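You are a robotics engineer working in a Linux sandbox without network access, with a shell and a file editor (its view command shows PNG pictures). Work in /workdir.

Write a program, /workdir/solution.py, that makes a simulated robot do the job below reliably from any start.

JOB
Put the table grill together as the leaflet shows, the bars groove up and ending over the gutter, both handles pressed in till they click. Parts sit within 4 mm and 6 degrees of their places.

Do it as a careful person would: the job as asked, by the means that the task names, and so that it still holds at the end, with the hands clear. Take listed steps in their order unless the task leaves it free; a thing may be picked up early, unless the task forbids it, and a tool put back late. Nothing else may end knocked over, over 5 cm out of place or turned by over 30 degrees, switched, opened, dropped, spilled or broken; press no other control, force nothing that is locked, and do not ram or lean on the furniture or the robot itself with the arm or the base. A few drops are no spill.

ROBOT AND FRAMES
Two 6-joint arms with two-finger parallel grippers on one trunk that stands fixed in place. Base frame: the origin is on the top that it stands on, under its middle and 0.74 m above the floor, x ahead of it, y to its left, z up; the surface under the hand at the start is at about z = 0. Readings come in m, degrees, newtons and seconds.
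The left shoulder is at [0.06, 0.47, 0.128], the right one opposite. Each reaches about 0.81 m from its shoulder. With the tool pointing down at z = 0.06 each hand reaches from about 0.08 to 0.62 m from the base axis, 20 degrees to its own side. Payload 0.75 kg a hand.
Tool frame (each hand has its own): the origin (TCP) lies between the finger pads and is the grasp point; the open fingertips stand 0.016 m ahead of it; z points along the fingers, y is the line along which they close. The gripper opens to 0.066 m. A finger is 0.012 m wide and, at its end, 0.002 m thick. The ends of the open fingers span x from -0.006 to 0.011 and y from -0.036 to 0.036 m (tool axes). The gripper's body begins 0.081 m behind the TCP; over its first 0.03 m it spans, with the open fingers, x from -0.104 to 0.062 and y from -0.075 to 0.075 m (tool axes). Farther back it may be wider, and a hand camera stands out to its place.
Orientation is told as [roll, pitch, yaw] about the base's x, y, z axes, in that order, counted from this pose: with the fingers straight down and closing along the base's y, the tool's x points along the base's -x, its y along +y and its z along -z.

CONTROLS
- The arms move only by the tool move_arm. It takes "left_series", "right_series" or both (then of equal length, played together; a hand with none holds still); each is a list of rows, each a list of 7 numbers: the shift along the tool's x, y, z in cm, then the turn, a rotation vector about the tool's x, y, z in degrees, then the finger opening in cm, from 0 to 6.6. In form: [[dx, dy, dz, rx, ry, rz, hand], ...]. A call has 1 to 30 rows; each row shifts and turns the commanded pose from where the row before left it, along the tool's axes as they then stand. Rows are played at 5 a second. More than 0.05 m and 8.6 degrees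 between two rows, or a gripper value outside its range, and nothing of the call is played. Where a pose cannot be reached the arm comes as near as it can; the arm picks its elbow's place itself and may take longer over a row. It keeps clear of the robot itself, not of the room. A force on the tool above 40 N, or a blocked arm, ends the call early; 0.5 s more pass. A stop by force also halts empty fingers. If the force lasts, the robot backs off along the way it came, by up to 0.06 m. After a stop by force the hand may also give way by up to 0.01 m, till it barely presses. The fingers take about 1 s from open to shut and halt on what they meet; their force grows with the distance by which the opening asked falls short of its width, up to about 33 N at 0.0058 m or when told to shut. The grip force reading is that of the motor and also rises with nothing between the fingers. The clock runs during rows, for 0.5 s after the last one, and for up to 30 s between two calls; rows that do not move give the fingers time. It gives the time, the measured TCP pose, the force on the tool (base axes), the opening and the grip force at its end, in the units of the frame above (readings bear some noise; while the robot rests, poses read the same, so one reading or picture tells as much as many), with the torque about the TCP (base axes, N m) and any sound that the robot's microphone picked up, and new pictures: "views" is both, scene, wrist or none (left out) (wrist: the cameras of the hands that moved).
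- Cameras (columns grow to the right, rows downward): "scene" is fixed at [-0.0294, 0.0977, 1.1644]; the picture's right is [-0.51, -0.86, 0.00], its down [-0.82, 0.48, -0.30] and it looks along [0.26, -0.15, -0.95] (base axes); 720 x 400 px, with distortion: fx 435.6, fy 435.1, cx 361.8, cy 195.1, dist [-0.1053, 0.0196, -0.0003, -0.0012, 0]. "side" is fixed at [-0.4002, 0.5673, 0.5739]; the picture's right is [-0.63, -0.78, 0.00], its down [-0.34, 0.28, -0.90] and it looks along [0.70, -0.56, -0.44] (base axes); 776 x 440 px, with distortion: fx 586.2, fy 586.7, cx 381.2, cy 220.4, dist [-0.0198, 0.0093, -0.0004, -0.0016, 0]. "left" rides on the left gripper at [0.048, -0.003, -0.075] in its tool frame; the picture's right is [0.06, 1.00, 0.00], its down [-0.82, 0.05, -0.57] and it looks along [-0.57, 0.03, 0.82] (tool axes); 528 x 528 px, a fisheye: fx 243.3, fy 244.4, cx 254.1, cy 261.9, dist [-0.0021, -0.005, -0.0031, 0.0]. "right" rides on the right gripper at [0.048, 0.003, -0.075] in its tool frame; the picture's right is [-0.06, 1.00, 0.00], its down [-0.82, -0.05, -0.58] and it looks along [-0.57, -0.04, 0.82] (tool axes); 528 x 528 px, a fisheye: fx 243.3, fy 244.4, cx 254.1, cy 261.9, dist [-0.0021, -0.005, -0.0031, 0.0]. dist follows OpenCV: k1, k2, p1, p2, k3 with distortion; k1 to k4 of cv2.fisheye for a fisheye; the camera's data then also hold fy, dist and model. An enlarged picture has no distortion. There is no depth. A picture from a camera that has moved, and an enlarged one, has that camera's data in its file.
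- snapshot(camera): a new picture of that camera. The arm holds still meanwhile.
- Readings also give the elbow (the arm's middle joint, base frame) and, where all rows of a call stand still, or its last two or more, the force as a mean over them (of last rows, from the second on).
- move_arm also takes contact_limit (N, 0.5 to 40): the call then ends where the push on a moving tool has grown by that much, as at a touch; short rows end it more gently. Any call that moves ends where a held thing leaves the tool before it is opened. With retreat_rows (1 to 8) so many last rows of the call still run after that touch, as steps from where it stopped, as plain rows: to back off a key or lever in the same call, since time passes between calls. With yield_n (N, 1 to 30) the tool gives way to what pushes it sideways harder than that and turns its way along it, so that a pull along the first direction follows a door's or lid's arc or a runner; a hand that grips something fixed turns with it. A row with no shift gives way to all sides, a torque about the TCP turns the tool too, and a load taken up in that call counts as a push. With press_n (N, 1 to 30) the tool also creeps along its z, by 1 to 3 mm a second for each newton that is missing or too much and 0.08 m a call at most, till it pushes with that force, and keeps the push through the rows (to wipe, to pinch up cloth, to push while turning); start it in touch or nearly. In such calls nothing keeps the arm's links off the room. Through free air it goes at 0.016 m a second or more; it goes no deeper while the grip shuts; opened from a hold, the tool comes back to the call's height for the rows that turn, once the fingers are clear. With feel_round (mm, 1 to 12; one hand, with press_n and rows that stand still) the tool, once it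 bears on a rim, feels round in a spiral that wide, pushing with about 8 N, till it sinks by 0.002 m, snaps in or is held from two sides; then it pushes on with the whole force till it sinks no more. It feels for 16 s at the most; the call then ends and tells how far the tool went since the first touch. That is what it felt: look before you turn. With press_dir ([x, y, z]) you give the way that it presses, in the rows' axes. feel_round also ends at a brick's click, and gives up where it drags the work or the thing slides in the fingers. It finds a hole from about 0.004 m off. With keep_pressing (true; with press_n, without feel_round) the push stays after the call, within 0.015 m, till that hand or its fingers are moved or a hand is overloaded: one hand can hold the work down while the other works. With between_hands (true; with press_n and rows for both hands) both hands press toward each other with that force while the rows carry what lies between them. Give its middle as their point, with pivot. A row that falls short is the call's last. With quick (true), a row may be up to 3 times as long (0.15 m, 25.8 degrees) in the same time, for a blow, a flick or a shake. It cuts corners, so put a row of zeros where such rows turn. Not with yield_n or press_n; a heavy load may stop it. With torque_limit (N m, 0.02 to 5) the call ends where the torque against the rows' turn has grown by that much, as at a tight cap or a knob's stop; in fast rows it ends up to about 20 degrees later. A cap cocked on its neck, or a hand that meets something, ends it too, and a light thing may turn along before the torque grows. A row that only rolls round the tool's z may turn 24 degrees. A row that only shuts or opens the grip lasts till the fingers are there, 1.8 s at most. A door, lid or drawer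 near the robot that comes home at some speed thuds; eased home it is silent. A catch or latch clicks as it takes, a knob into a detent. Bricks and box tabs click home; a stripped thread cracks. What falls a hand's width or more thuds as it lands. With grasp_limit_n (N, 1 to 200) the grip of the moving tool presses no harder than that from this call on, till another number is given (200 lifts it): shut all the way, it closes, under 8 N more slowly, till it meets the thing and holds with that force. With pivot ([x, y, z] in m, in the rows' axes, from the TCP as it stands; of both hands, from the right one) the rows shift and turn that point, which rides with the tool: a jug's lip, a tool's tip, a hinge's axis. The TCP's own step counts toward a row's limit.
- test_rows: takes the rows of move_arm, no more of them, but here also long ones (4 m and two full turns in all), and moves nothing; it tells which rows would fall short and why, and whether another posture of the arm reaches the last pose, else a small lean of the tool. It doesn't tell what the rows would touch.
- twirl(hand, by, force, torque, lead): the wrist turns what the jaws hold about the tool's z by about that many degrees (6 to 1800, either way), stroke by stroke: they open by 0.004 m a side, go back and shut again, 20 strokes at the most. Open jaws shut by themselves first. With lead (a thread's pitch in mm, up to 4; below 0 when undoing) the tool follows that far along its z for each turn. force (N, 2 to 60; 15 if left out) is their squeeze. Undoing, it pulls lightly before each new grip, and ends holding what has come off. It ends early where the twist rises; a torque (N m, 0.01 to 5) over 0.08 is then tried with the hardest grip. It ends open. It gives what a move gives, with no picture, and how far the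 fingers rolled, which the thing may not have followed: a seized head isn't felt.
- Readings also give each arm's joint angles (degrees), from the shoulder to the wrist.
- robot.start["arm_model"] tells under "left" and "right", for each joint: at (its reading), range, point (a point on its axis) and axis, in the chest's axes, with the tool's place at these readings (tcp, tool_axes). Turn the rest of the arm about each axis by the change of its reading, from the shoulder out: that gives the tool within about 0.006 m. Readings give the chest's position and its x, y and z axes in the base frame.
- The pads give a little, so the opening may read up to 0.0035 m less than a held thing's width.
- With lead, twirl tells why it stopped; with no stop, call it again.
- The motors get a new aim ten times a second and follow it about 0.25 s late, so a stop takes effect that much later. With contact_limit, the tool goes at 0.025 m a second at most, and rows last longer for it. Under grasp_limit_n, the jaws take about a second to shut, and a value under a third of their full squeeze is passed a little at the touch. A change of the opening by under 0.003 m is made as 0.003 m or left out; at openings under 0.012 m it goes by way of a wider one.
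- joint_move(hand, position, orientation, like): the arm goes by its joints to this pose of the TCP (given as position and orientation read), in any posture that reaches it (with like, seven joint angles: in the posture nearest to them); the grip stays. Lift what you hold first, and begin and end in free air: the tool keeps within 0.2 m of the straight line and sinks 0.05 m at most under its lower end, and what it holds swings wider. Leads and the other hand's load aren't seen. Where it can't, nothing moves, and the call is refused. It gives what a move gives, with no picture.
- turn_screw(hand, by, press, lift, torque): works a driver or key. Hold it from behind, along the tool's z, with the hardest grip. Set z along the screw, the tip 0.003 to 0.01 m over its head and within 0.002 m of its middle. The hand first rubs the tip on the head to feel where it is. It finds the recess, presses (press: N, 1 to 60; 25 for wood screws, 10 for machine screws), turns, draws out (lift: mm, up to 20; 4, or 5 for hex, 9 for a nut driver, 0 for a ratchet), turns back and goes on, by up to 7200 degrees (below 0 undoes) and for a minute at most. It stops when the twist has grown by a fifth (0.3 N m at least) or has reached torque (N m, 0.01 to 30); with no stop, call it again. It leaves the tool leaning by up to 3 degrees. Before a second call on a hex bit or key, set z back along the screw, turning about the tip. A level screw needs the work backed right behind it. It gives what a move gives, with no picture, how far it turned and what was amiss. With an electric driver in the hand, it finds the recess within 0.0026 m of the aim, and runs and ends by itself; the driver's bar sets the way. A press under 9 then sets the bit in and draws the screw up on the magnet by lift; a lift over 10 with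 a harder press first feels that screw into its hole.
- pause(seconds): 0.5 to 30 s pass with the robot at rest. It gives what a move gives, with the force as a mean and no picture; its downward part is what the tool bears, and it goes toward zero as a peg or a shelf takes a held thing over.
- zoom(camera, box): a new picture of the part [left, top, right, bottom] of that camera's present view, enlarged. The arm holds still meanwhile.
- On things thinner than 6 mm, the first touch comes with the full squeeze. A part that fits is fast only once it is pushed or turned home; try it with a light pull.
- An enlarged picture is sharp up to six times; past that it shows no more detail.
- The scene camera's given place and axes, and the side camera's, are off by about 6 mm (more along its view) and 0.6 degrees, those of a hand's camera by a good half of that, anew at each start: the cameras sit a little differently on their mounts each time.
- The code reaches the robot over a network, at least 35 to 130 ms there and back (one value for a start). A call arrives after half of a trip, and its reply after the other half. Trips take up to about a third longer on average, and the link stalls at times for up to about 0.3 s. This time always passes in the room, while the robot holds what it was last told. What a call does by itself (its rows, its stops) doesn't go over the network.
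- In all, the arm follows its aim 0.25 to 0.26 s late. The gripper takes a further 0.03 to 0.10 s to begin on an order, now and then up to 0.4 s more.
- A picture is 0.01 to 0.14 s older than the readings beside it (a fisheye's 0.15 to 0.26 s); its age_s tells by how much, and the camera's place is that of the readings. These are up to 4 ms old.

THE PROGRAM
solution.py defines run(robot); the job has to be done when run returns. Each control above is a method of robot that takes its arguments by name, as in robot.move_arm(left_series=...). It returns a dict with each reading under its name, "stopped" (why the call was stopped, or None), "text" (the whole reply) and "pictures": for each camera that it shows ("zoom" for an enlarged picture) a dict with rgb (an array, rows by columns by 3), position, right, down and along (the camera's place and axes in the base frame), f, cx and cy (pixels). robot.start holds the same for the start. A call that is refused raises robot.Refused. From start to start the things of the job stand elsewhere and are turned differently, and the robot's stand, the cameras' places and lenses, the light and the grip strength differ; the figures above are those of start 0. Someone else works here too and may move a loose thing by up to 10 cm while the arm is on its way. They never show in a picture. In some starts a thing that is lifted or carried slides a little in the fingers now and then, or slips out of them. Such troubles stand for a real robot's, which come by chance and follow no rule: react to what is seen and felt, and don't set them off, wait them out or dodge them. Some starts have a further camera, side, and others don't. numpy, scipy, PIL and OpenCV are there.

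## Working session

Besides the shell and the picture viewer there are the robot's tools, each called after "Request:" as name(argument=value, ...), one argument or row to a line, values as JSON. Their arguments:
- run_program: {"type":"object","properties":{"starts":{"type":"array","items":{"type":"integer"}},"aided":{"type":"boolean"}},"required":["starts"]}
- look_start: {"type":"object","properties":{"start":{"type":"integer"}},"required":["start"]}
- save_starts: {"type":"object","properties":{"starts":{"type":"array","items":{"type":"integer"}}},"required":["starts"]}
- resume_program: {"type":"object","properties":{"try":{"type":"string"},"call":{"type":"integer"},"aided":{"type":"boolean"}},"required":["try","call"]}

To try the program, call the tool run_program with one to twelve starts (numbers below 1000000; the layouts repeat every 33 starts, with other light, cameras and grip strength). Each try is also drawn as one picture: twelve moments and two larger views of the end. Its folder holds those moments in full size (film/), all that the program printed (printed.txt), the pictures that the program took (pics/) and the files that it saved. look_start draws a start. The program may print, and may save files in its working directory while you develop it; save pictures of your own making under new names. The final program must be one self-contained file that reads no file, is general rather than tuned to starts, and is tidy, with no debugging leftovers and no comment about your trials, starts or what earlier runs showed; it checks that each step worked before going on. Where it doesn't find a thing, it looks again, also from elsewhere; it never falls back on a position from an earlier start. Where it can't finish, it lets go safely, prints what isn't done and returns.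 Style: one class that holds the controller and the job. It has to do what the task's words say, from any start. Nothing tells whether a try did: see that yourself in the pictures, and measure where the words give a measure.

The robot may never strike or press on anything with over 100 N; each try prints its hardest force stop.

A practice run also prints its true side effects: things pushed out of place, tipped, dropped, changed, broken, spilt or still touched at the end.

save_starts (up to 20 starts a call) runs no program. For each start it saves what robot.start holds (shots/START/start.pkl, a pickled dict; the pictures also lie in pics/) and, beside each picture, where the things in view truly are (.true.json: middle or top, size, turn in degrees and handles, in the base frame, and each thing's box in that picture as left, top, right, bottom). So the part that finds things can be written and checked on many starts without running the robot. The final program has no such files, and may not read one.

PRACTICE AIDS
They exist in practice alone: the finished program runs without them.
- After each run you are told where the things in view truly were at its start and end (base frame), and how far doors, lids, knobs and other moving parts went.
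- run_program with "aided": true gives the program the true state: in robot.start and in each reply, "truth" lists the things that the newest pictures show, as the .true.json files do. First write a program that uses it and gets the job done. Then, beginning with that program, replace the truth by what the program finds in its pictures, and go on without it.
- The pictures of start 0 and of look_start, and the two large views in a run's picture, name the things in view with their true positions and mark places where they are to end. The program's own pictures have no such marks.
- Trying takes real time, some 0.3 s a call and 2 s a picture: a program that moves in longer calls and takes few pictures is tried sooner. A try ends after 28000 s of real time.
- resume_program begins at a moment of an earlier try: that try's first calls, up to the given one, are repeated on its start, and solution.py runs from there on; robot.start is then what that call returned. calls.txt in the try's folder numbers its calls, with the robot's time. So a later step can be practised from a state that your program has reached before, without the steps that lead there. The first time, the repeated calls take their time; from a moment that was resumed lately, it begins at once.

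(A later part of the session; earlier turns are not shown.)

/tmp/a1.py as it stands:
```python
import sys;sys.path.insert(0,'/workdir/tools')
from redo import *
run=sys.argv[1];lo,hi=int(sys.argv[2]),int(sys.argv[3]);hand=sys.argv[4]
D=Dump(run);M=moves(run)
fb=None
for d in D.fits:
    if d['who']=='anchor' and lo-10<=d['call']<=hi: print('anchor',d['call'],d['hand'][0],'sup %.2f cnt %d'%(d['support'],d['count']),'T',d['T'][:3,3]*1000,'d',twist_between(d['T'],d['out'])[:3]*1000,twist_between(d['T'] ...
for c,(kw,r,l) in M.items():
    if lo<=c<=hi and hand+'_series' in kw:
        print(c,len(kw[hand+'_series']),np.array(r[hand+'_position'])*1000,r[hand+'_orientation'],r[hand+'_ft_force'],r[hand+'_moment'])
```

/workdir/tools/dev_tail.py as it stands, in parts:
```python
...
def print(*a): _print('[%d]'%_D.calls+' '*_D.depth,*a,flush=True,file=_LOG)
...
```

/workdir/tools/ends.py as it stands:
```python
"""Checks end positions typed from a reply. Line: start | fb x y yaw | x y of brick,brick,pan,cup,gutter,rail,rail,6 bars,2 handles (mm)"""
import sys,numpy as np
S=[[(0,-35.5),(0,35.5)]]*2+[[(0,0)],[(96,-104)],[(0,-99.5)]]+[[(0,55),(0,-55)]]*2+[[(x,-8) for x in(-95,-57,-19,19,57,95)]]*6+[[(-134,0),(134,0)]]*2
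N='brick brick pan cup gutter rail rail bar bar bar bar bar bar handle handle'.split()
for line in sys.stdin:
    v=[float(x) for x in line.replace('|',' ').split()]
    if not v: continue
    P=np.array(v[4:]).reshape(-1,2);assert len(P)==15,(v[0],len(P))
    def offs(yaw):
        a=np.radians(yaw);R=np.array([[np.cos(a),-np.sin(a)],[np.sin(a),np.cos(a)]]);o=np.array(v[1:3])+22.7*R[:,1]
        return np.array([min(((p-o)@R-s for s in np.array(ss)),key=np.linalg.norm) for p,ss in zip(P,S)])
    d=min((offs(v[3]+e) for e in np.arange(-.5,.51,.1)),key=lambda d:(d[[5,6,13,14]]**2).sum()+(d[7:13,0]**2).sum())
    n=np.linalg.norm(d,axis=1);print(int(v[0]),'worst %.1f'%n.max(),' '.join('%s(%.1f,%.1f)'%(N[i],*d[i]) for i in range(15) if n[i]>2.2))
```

```bash
cd /workdir && export OMP_NUM_THREADS=1 && cat > data/ends_044_045.txt <<'E'
32 | 240 -139 5 | 234 -82 243 -151 239 -115 344 -213 247 -215 243 -171 234 -62 144 -135 296 -120 334 -119 258 -124 220 -128 182 -130 105 -128 372 -106
155 | 294 -90 83 | 237 -82 306 -93 272 -86 387 -5 370 -99 327 -94 218 -81 279 -107 274 -145 282 -69 267 -182 288 -32 292 6 254 -220 289 46
132 | 232 -52 10 | 234 -64 221 5 226 -29 340 -116 244 -126 237 -84 218 24 135 -53 323 -22 285 -29 247 -34 210 -39 173 -49 360 -7 96 -52
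133 | 310 45 178 | 311 57 307 -12 309 22 216 129 313 122 312 77 309 -33 291 31 367 31 329 29 405 28 215 33 253 32 443 19 175 26
134 | 266 75 -178 | 267 87 269 18 267 51 168 153 265 151 266 107 270 -2 324 61 173 57 210 59 362 63 248 60 286 60 401 57 133 48
135 | 200 61 -97 | 257 54 188 64 223 59 108 -25 124 70 168 65 277 52 226 154 221 116 216 78 212 40 203 -35 208 3 238 192 207 -74
136 | 330 30 -88 | 388 30 318 30 353 31 252 -68 253 28 298 29 407 31 348 -65 341 125 343 87 344 49 344 11 347 -27 349 164 357 -104
137 | 339 -100 -95 | 396 -105 327 -98 363 -102 250 -189 263 -93 307 -97 417 -106 360 -6 357 -44 347 -196 348 -158 351 -120 356 -82 350 -235 372 32
140 | 234 40 -86 | 291 43 221 40 256 40 158 -62 157 33 201 38 311 45 256 -54 252 -16 250 22 242 136 245 98 246 60 247 175 265 -92
141 | 299 13 171 | 291 -44 302 25 295 -10 218 108 313 88 305 44 287 -64 391 -18 203 12 241 7 279 1 354 -11 316 -4 163 12 428 -31
146 | 354 6 -85 | 411 11 342 6 377 9 281 -96 279 0 431 13 321 4 366 27 363 65 378 -87 360 103 370 -11 374 -49 365 142 388 -125
150 | 267 -48 180 | 267 -36 267 -105 265 -70 171 34 267 29 267 -125 267 -15 362 -64 324 -64 210 -62 248 -64 286 -63 172 -63 133 -70 401 -71
136 | 328 28 -89 | 387 28 316 27 350 29 249 -70 251 27 296 27 406 30 343 -67 340 123 342 85 343 47 345 9 343 -29 353 -106 348 162
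155 | 294 -90 83 | 235 -81 306 -91 273 -87 387 -5 370 -98 327 -93 218 -79 275 -144 278 -106 270 -182 287 -31 282 -68 293 7 254 -220 289 46
138 | 349 102 -85 | 406 108 336 100 372 106 275 0 273 97 317 99 426 108 359 159 361 122 366 84 367 46 353 197 370 8 382 -30 360 237
139 | 243 176 -17 | 260 231 240 164 251 197 311 71 223 103 265 250 234 144 192 205 229 195 338 163 302 174 265 184 156 217 377 159 121 236
142 | 237 65 1 | 237 52 237 122 237 86 335 -15 239 -11 236 142 238 32 256 81 294 79 332 81 142 75 218 79 180 77 103 84 371 90
143 | 344 -37 -92 | 402 -41 332 -36 365 -38 260 -130 267 -34 311 -37 421 -41 363 56 360 18 355 -96 357 -58 359 -20 357 -134 372 96 361 -172
145 | 244 3 -96 | 302 -4 232 5 267 1 153 -83 168 11 212 6 322 -6 259 20 264 58 269 95 248 -93 255 -18 250 -55 252 -133 281 134
147 | 324 -43 -86 | 381 -41 312 -43 348 -40 249 -144 247 -47 402 -39 292 -45 334 15 337 -23 339 -61 342 -99 332 53 346 -137 355 -175 338 92
148 | 347 -5 -97 | 404 -13 335 -2 369 -6 254 -89 272 5 315 0 425 -14 369 50 350 -101 354 -63 358 -25 364 13 373 88 386 126 353 -140
149 | 287 62 -90 | 345 61 275 63 309 62 206 -34 211 62 255 63 364 63 303 158 301 44 301 82 302 6 301 -32 303 120 310 196 310 -72
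151 | 326 117 88 | 269 117 338 117 305 117 411 210 403 116 359 115 249 118 312 135 312 97 310 59 313 211 314 173 309 21 300 -17 307 251
152 | 279 -29 -169 | 291 -85 275 -17 283 -50 169 32 265 46 273 3 295 -105 376 -26 339 -33 189 -62 227 -56 264 -46 301 -38 152 -77 415 -25
E
sed 's/    n=np.linalg.norm(d,axis=1);print.*/    ALL.append(d-(d[13]+d[14])\/2)/; s/^for line in/ALL=[]\nfor line in/' tools/ends.py > /tmp/ends2.py; cat >> /tmp/ends2.py <<'E'
A=np.array(ALL)
for k in dict.fromkeys(N):
    a=A[:,[i for i in range(15) if N[i]==k]].reshape(-1,2);print(k,'mean',a.mean(0).round(2),'std',a.std(0).round(2),'min',a.min(0).round(1),'max',a.max(0).round(1))
E
python3 /tmp/ends2.py < data/ends_044_045.txt; echo; awk -F']' '{n=substr($1,2)+0; if (n>=50 && n<=100) print}' runs/045_start147/dev.txt | cut -c1-220; python3 /tmp/a1.py 045_start147 56 64 right | grep -v anchor; echo;  awk -F']' '{n=substr($1,2)+0; if (n>=335 && n<=372) print}' runs/045_start155/dev.txt | cut -c1-220; python3 /tmp/a1.py 045_start155 342 352 left | grep -v anchor
```

```text
brick mean [0.03 0.18] std [1.   0.74] min [-1.7 -1. ] max [1.8 1.5]
pan mean [-0.04  0.09] std [1.06 1.06] min [-2.4 -1.5] max [2.1 2. ]
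cup mean [-0.06  0.04] std [0.52 0.51] min [-0.9 -1. ] max [1.3 1.6]
gutter mean [-0.04  0.61] std [1.12 0.64] min [-1.9 -0.5] max [2.3 1.7]
rail mean [-0.1  -0.02] std [0.67 0.58] min [-1.6 -1.2] max [1.4 1.2]
bar mean [-0.07 -0.15] std [0.58 1.06] min [-1.2 -2.9] max [1.4 2.7]
handle mean [0. 0.] std [0.14 0.26] min [-0.3 -0.5] max [0.3 0.5]

[53]    fit <genexpr>/firebox n=1 sup 0.76/0.76 firm 0.74 cnt 647 d [ 0.  0. -0.] [-0. -0. -0.]   others [0.79, 0.77, 0.77, 0.76, 0.76, 0.75]
[53]  calibrate  [array([-0.3, -0.2,  0.2,  1.7, -0.5, -0.2]), array([ 0.6, -0.4,  0.3, -2.6, -0.4,  0.8])] t=131
[53] take_stock  bar:0.44 n=20 saved t=132 real 223
[53] pick brick 1
[57]    fit refit/brick n=2 sup 0.88/0.88/0.85 firm 0.86 cnt 147 d [1.1 1.2 0.6] [ 2.5 -0.2  0.1]   others 
[57]  plan_pick brick brick 1 right cost 2.2 at [ 0.  0. 23.] z [ 0. -0. -1.]
[60]    fit reach_for/brick n=1 sup 0.92/0.90 firm 0.87 cnt 50 d [-0.2  0.  -0.9] [ 0.3 -0.6  0.1]   others 
[61]    TEXT ['stopped in row 8 (right hand): the force on the tool passed its limit at 52 N (the readings are from after the stop); the commanded pose is now the measured one']
[61]  TROUBLE stopped in row 8 (right hand): the force on the tool passed its limit at 52 N (the readings are from after the stop); the commanded pose is now the measured one  ['reach_for', 'glide', '_follow2', 'follow',
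[61] brick 1: stopped in row 8 (right hand): the force on the tool passed its limit at 52 N (the readings are from after the stop); the commanded pose is now the measured one
[62] pick brick 1
[67]    fit refit/brick n=2 sup 0.86/0.80/0.89 firm 0.65 cnt 135 d [-0.   0.5  0.3] [-0.2  0.  -0. ]   others [0.86, 0.86, 0.86, 0.86, 0.78, 0.76]
[67]  plan_pick brick brick 1 right cost 3.3 at [ 0.  0. 23.] z [ 0. -0. -1.]
[71]    fit reach_for/brick n=1 sup 0.89/0.87 firm 0.84 cnt 50 d [-0.1 -0.2 -0.6] [-0.1  0.6 -0.1]   others 
[73]  close_on right brick gap 49.7
[74] install right brick 1
[81]    fit weigh/brick n=2 sup 0.82/0.79/0.81 firm 0.59 cnt 103 d [-1.  -0.1 -5.9] [ 1.2 -0.1 -0.4]   others [0.82, 0.82]
[87]  sink right 2.9
[92]  sink right 2.5
[99]    fit seen_at_seat/brick n=2 sup 0.93/0.87/0.93 firm 0.88 cnt 115 d [-0.8  4.2  2.1] [ 1.2  1.9 -0.3]   others 
[99]  TROUBLE the brick does not sit right  ['verify']
[99] brick 1: the brick does not sit right
[100] pick brick 1
56 8 [ 279.4 -272.2   85.5] [19.6, 15.9, 5.8] [-2.0, -1.4, -0.2] [0.02, -0.04, 0.02]
58 10 [ 238.9 -251.    78.8] [1.1, 1.0, 5.8] [0.9, 0.1, 1.0] [-0.02, 0.03, 0.08]
60 6 [ 237.8 -251.1   46.9] [1.5, 0.8, 6.1] [-0.2, 0.1, 1.0] [-0.04, 0.04, -0.03]
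61 8 [ 239.3 -249.1   37.1] [2.0, 0.3, 6.1] [0.3, 0.5, 0.3] [-0.04, 0.0, -0.02]
62 12 [ 235.9 -250.8   95. ] [1.9, 1.0, 6.4] [0.0, -0.1, -1.7] [0.0, -0.03, -0.01]
63 12 [ 188.1 -298.5   86.3] [-40.5, -4.7, 28.9] [-0.4, -0.2, 0.4] [0.03, 0.04, 0.0]

[336] take_stock  han:0.62! han:0.50 rai:0.74! bar:0.41 n=20 saved t=655 real 869
[336] pick lower rail
[342]    fit refit/rail n=2 sup 0.77/0.71/0.82 firm 0.75 cnt 147 d [ 1.4  5.9 -0.3] [8.  0.9 0.3]   others [0.77, 0.77, 0.77, 0.77, 0.76, 0.76]
[342]  plan_pick rail lower rail left cost 1.1 at [ 4.   0.  25.9] z [-0.5 -0.  -0.9]
[346]    fit reach_for/rail n=1 sup 0.80/0.79 firm 0.75 cnt 78 d [0.6 0.4 0.4] [ 0.6 -1.9 -0.1]   others 
[348]  close_on left rail gap 4.0
[349] install left lower rail
[350]    TEXT ['stopped in row 4 (left hand): the force on the tool passed its limit at 40 N (the readings are from after the stop); the commanded pose is now the measured one']
[350]  TROUBLE stopped in row 4 (left hand): the force on the tool passed its limit at 40 N (the readings are from after the stop); the commanded pose is now the measured one  ['install', 'travel', '_follow2', 'follow', 
[350] lower rail: stopped in row 4 (left hand): the force on the tool passed its limit at 40 N (the readings are from after the stop); the commanded pose is now the measured one
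[351] install left lower rail
[354]    fit anchor/firebox n=1 sup 0.54/0.54 firm 0.43 cnt 121 d [ 0.1  0.9 -0.3] [-0.  -0.   0.1] 
[356]    fit weigh/rail n=2 sup 0.73/0.53/0.77 firm 0.45 cnt 64 d [ 0.2 -4.8 -6.9] [12.7  0.6  3.8]   others [0.73, 0.39]
[356]  TROUBLE the rail has shifted in the fingers  ['install']
[356] lower rail: the rail has shifted in the fingers
[357] put_down left
[369]  sink left 3.1
[372] take_stock 
343 2 [513.3 235.2 102.7] [-39.0, -4.3, -51.7] [-3.2, 0.7, -0.2] [0.0, -0.03, 0.0]
344 13 [445.9 214.9  78. ] [-0.2, -25.9, -86.5] [1.7, -1.1, -0.6] [0.0, 0.02, 0.06]
346 6 [447.3 200.1  53.2] [1.7, -25.6, -88.1] [-0.1, -0.5, 1.6] [0.03, 0.04, 0.0]
347 9 [449.5 188.3  31.4] [2.2, -25.4, -88.3] [-1.3, 0.6, -0.3] [0.02, 0.03, -0.03]
348 3 [449.  187.6  31.6] [2.0, -25.5, -88.2] [-3.4, 3.7, 1.3] [0.02, 0.19, 0.02]
349 10 [449.6 188.5  49.1] [0.5, -23.5, -87.3] [14.4, -9.7, -21.0] [0.0, -0.25, -0.01]
350 22 [450.9 189.7  53. ] [0.1, -23.5, -87.3] [0.9, -0.7, -1.8] [0.1, -0.01, -0.12]
351 10 [451.7 186.   94. ] [4.4, -25.8, -89.5] [2.0, -0.2, -2.7] [-0.02, -0.02, -0.02]
352 19 [347.4 -77.  139.6] [2.0, -25.6, -98.4] [1.1, 5.1, -2.9] [-0.05, -0.21, 0.24]
```

```bash
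cd /workdir && export OMP_NUM_THREADS=1; ls runs/045_start155/*.jpg | sed -n '22,32p'; ls runs/045_start147/*.jpg | head -6; awk -F']' '{n=substr($1,2)+0; if (n>=296 && n<=310) print}' runs/045_start155/dev.txt | cut -c1-200; python3 /tmp/a1.py 045_start155 303 309 left | grep -v anchor; python3 /tmp/a1.py 045_start147 68 75 right | grep -v anchor; python3 - <<'E'
import cv2,numpy as np,glob
g=lambda p:cv2.imread(glob.glob(p)[0])
a=np.hstack([g('runs/045_start155/o0342*'),g('runs/045_start155/o0346*')]);b=np.hstack([g('runs/045_start147/o0057*'),g('runs/045_start147/o0060*')])
cv2.imwrite('/tmp/c11_b.jpg',cv2.resize(np.vstack([a,b]),None,fx=.85,fy=.85,interpolation=cv2.INTER_AREA))
E
```

```text
runs/045_start155/o0264_refit_rail.jpg
runs/045_start155/o0268_reach_for_rail.jpg
runs/045_start155/o0280_weigh_rail.jpg
runs/045_start155/o0295_seen_at_seat_rail.jpg
runs/045_start155/o0301_refit_rail.jpg
runs/045_start155/o0305_reach_for_rail.jpg
runs/045_start155/o0342_refit_rail.jpg
runs/045_start155/o0346_reach_for_rail.jpg
runs/045_start155/o0356_weigh_rail.jpg
runs/045_start155/o0408_refit_rail.jpg
runs/045_start155/o0412_reach_for_rail.jpg
runs/045_start147/o0053_<genexpr>_firebox.jpg
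runs/045_start147/o0057_refit_brick.jpg
runs/045_start147/o0060_reach_for_brick.jpg
runs/045_start147/o0067_refit_brick.jpg
runs/045_start147/o0071_reach_for_brick.jpg
runs/045_start147/o0081_weigh_brick.jpg
[301]    fit refit/rail n=2 sup 0.79/0.74/0.82 firm 0.77 cnt 180 d [-0.2  2.2  5. ] [0.3 1.1 0.2]   others [0.79, 0.49, 0.39]
[301]  plan_pick rail lower rail left cost 1.0 at [ 4.   0.  25.9] z [-0.5 -0.  -0.9]
[305]    fit reach_for/rail n=1 sup 0.85/0.84 firm 0.77 cnt 103 d [-0.3 -0.   0.3] [-0.   0.5  0. ]   others 
[307]  close_on left rail gap 3.6
[308]    TEXT ['stopped in row 10 (left hand): the held thing left the tool; the commanded pose is now the measured one']
[308]  TROUBLE the rail has slipped out of the fingers  ['pick', 'glide', '_follow2', 'follow', '_play2', 'play', 'send']
[308] lower rail: the rail has slipped out of the fingers
[309] take_stock 
303 12 [445.1 215.6  73.1] [1.3, 27.9, 93.4] [2.2, -0.8, 0.7] [0.03, 0.03, -0.03]
305 6 [448.5 201.3  49.1] [1.4, 28.1, 93.8] [-2.5, 0.8, 0.6] [0.03, 0.05, 0.0]
306 9 [449.9 190.   26.2] [1.5, 28.1, 93.9] [-1.9, 0.8, 0.7] [0.02, 0.07, 0.01]
307 3 [449.1 188.5  26.2] [1.3, 28.1, 93.1] [-2.4, 3.9, 1.1] [-0.14, -0.12, 0.07]
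308 10 [450.9 191.9  74.1] [1.0, 27.4, 93.0] [0.5, -0.3, -1.4] [0.0, -0.05, -0.03]
309 2 [450.5 191.8  74.6] [1.2, 27.4, 93.0] [-0.8, 1.2, 0.4] [-0.04, -0.03, 0.03]
68 23 [ 247.6 -338.6   87.4] [-2.9, -3.1, 60.6] [-1.0, -0.1, -0.6] [-0.04, 0.06, -0.01]
69 23 [ 256.2 -336.8   77. ] [-1.6, -1.5, -178.2] [-1.2, -0.6, -0.8] [0.03, 0.06, -0.05]
71 6 [ 259.5 -335.8   47.2] [-1.6, -1.4, -177.7] [0.7, 0.2, 1.6] [-0.02, 0.03, 0.0]
72 8 [ 258.6 -336.7   21.7] [-1.6, -1.8, -178.4] [-0.4, 0.3, 0.5] [-0.03, 0.0, 0.04]
73 3 [ 258.8 -336.6   21.4] [-1.6, -1.7, -178.4] [-2.2, 1.0, 3.4] [0.19, -0.23, 0.12]
74 10 [ 256.3 -337.2   71. ] [-2.0, -2.2, -178.3] [-1.1, 1.3, -4.9] [0.04, -0.05, -0.05]
75 22 [ 288.5 -263.4  176.8] [-1.7, -6.4, 102.3] [-1.6, -0.9, -4.9] [-0.02, 0.0, 0.03]
```

View /tmp/c11_b.jpg

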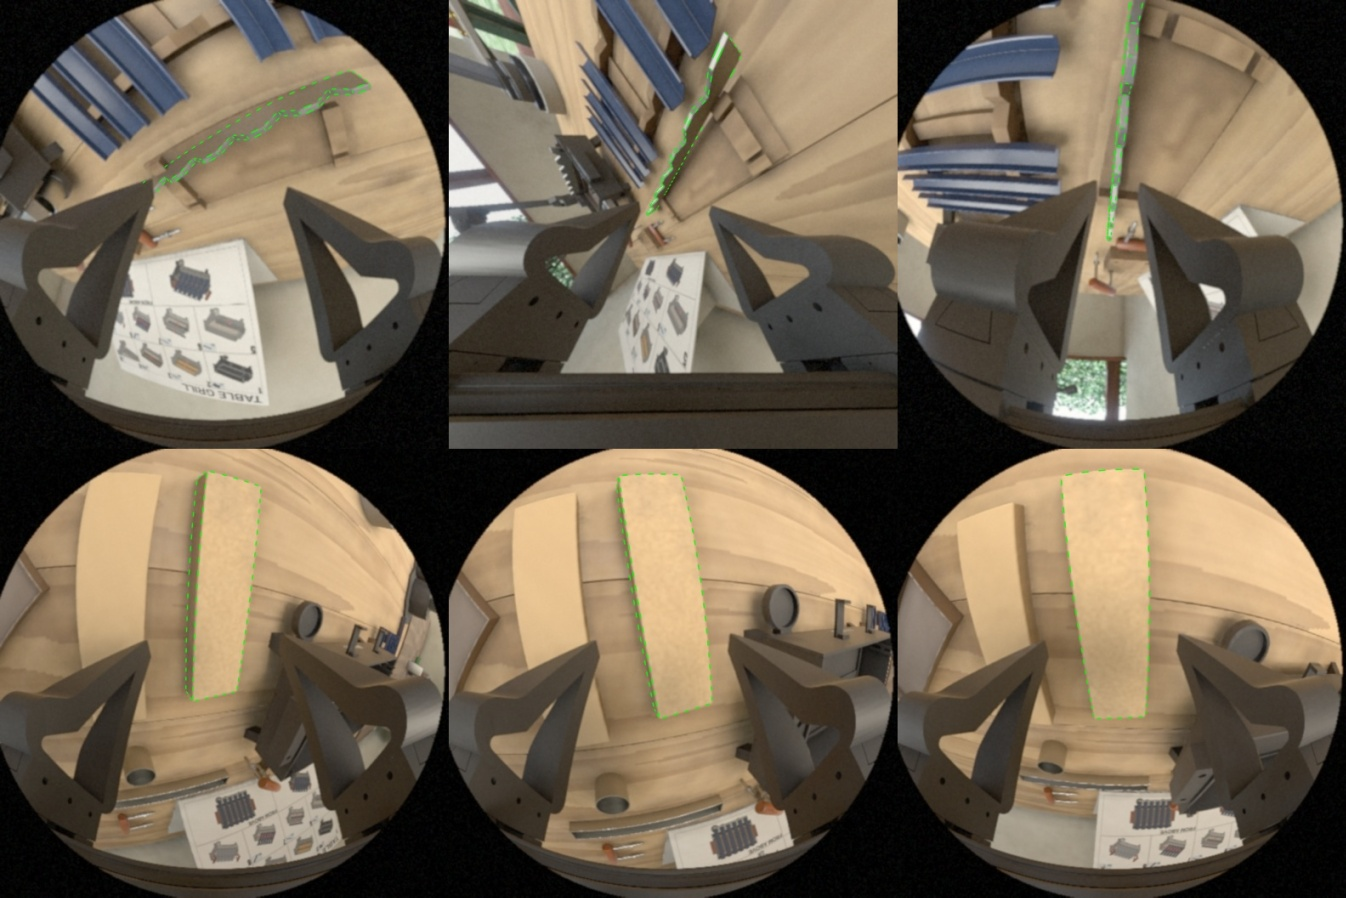

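```bash
cd /workdir && cmp solution.py tools/final_044.py && echo same && wc -l solution.py && python3 tools/lint.py; ls runs | tail -30
```

```text
same
2250 solution.py
unread attrs set()
unused globals []
2251 lines; over 120: 0 over 125: 0 max 120
no docstring: []
043_start25
043_start27
043_start3
043_start56
043_start8
043_start89
044_start132
044_start133
044_start134
044_start135
044_start136
044_start137
044_start140
044_start141
044_start146
044_start150
044_start155
044_start32
045_start136
045_start138
045_start139
045_start142
045_start143
045_start145
045_start147
045_start148
045_start149
045_start151
045_start152
045_start155
```

```bash
cd /workdir && grep -n -i -E "trial|earlier run|start [0-9]|run [0-9]|debug|todo|truth|open\(|pickle|imwrite|\.save\(" solution.py | head -20; echo ---; grep -n -E "^(import|from|class|def run)" solution.py; echo ---; sed -n 1,30p solution.py
```

```text
---
6:import collections
7:import contextlib
8:import functools
9:import itertools
10:import re
11:from types import SimpleNamespace as Record
13:import cv2
14:import numpy as np
15:from scipy.linalg import block_diag
16:from scipy.spatial import ConvexHull
17:from scipy.spatial.transform import Rotation
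1131:class Trouble(Exception):
1135:class Lost(Trouble):
1155:class GrillBuilder:
2245:def run(robot):
---
"""Puts the table grill together as its leaflet shows.

The scene camera finds the parts by their edges and colours. The hand cameras then measure each part on the table, in
the fingers and at its seat against the firebox, on which both arms are calibrated as the work goes on.
"""
import collections
import contextlib
import functools
import itertools
import re
from types import SimpleNamespace as Record

import cv2
import numpy as np
from scipy.linalg import block_diag
from scipy.spatial import ConvexHull
from scipy.spatial.transform import Rotation

MM = 1e-3
DEG = np.pi / 180
UP = np.array([0.0, 0.0, 1.0])
inv = np.linalg.inv
norm = np.linalg.norm


# ---------------------------------------------------------------- poses

def turn(vector):
    """Rotation matrix of a rotation vector."""
    return cv2.Rodrigues(np.asarray(vector, float))[0]
```

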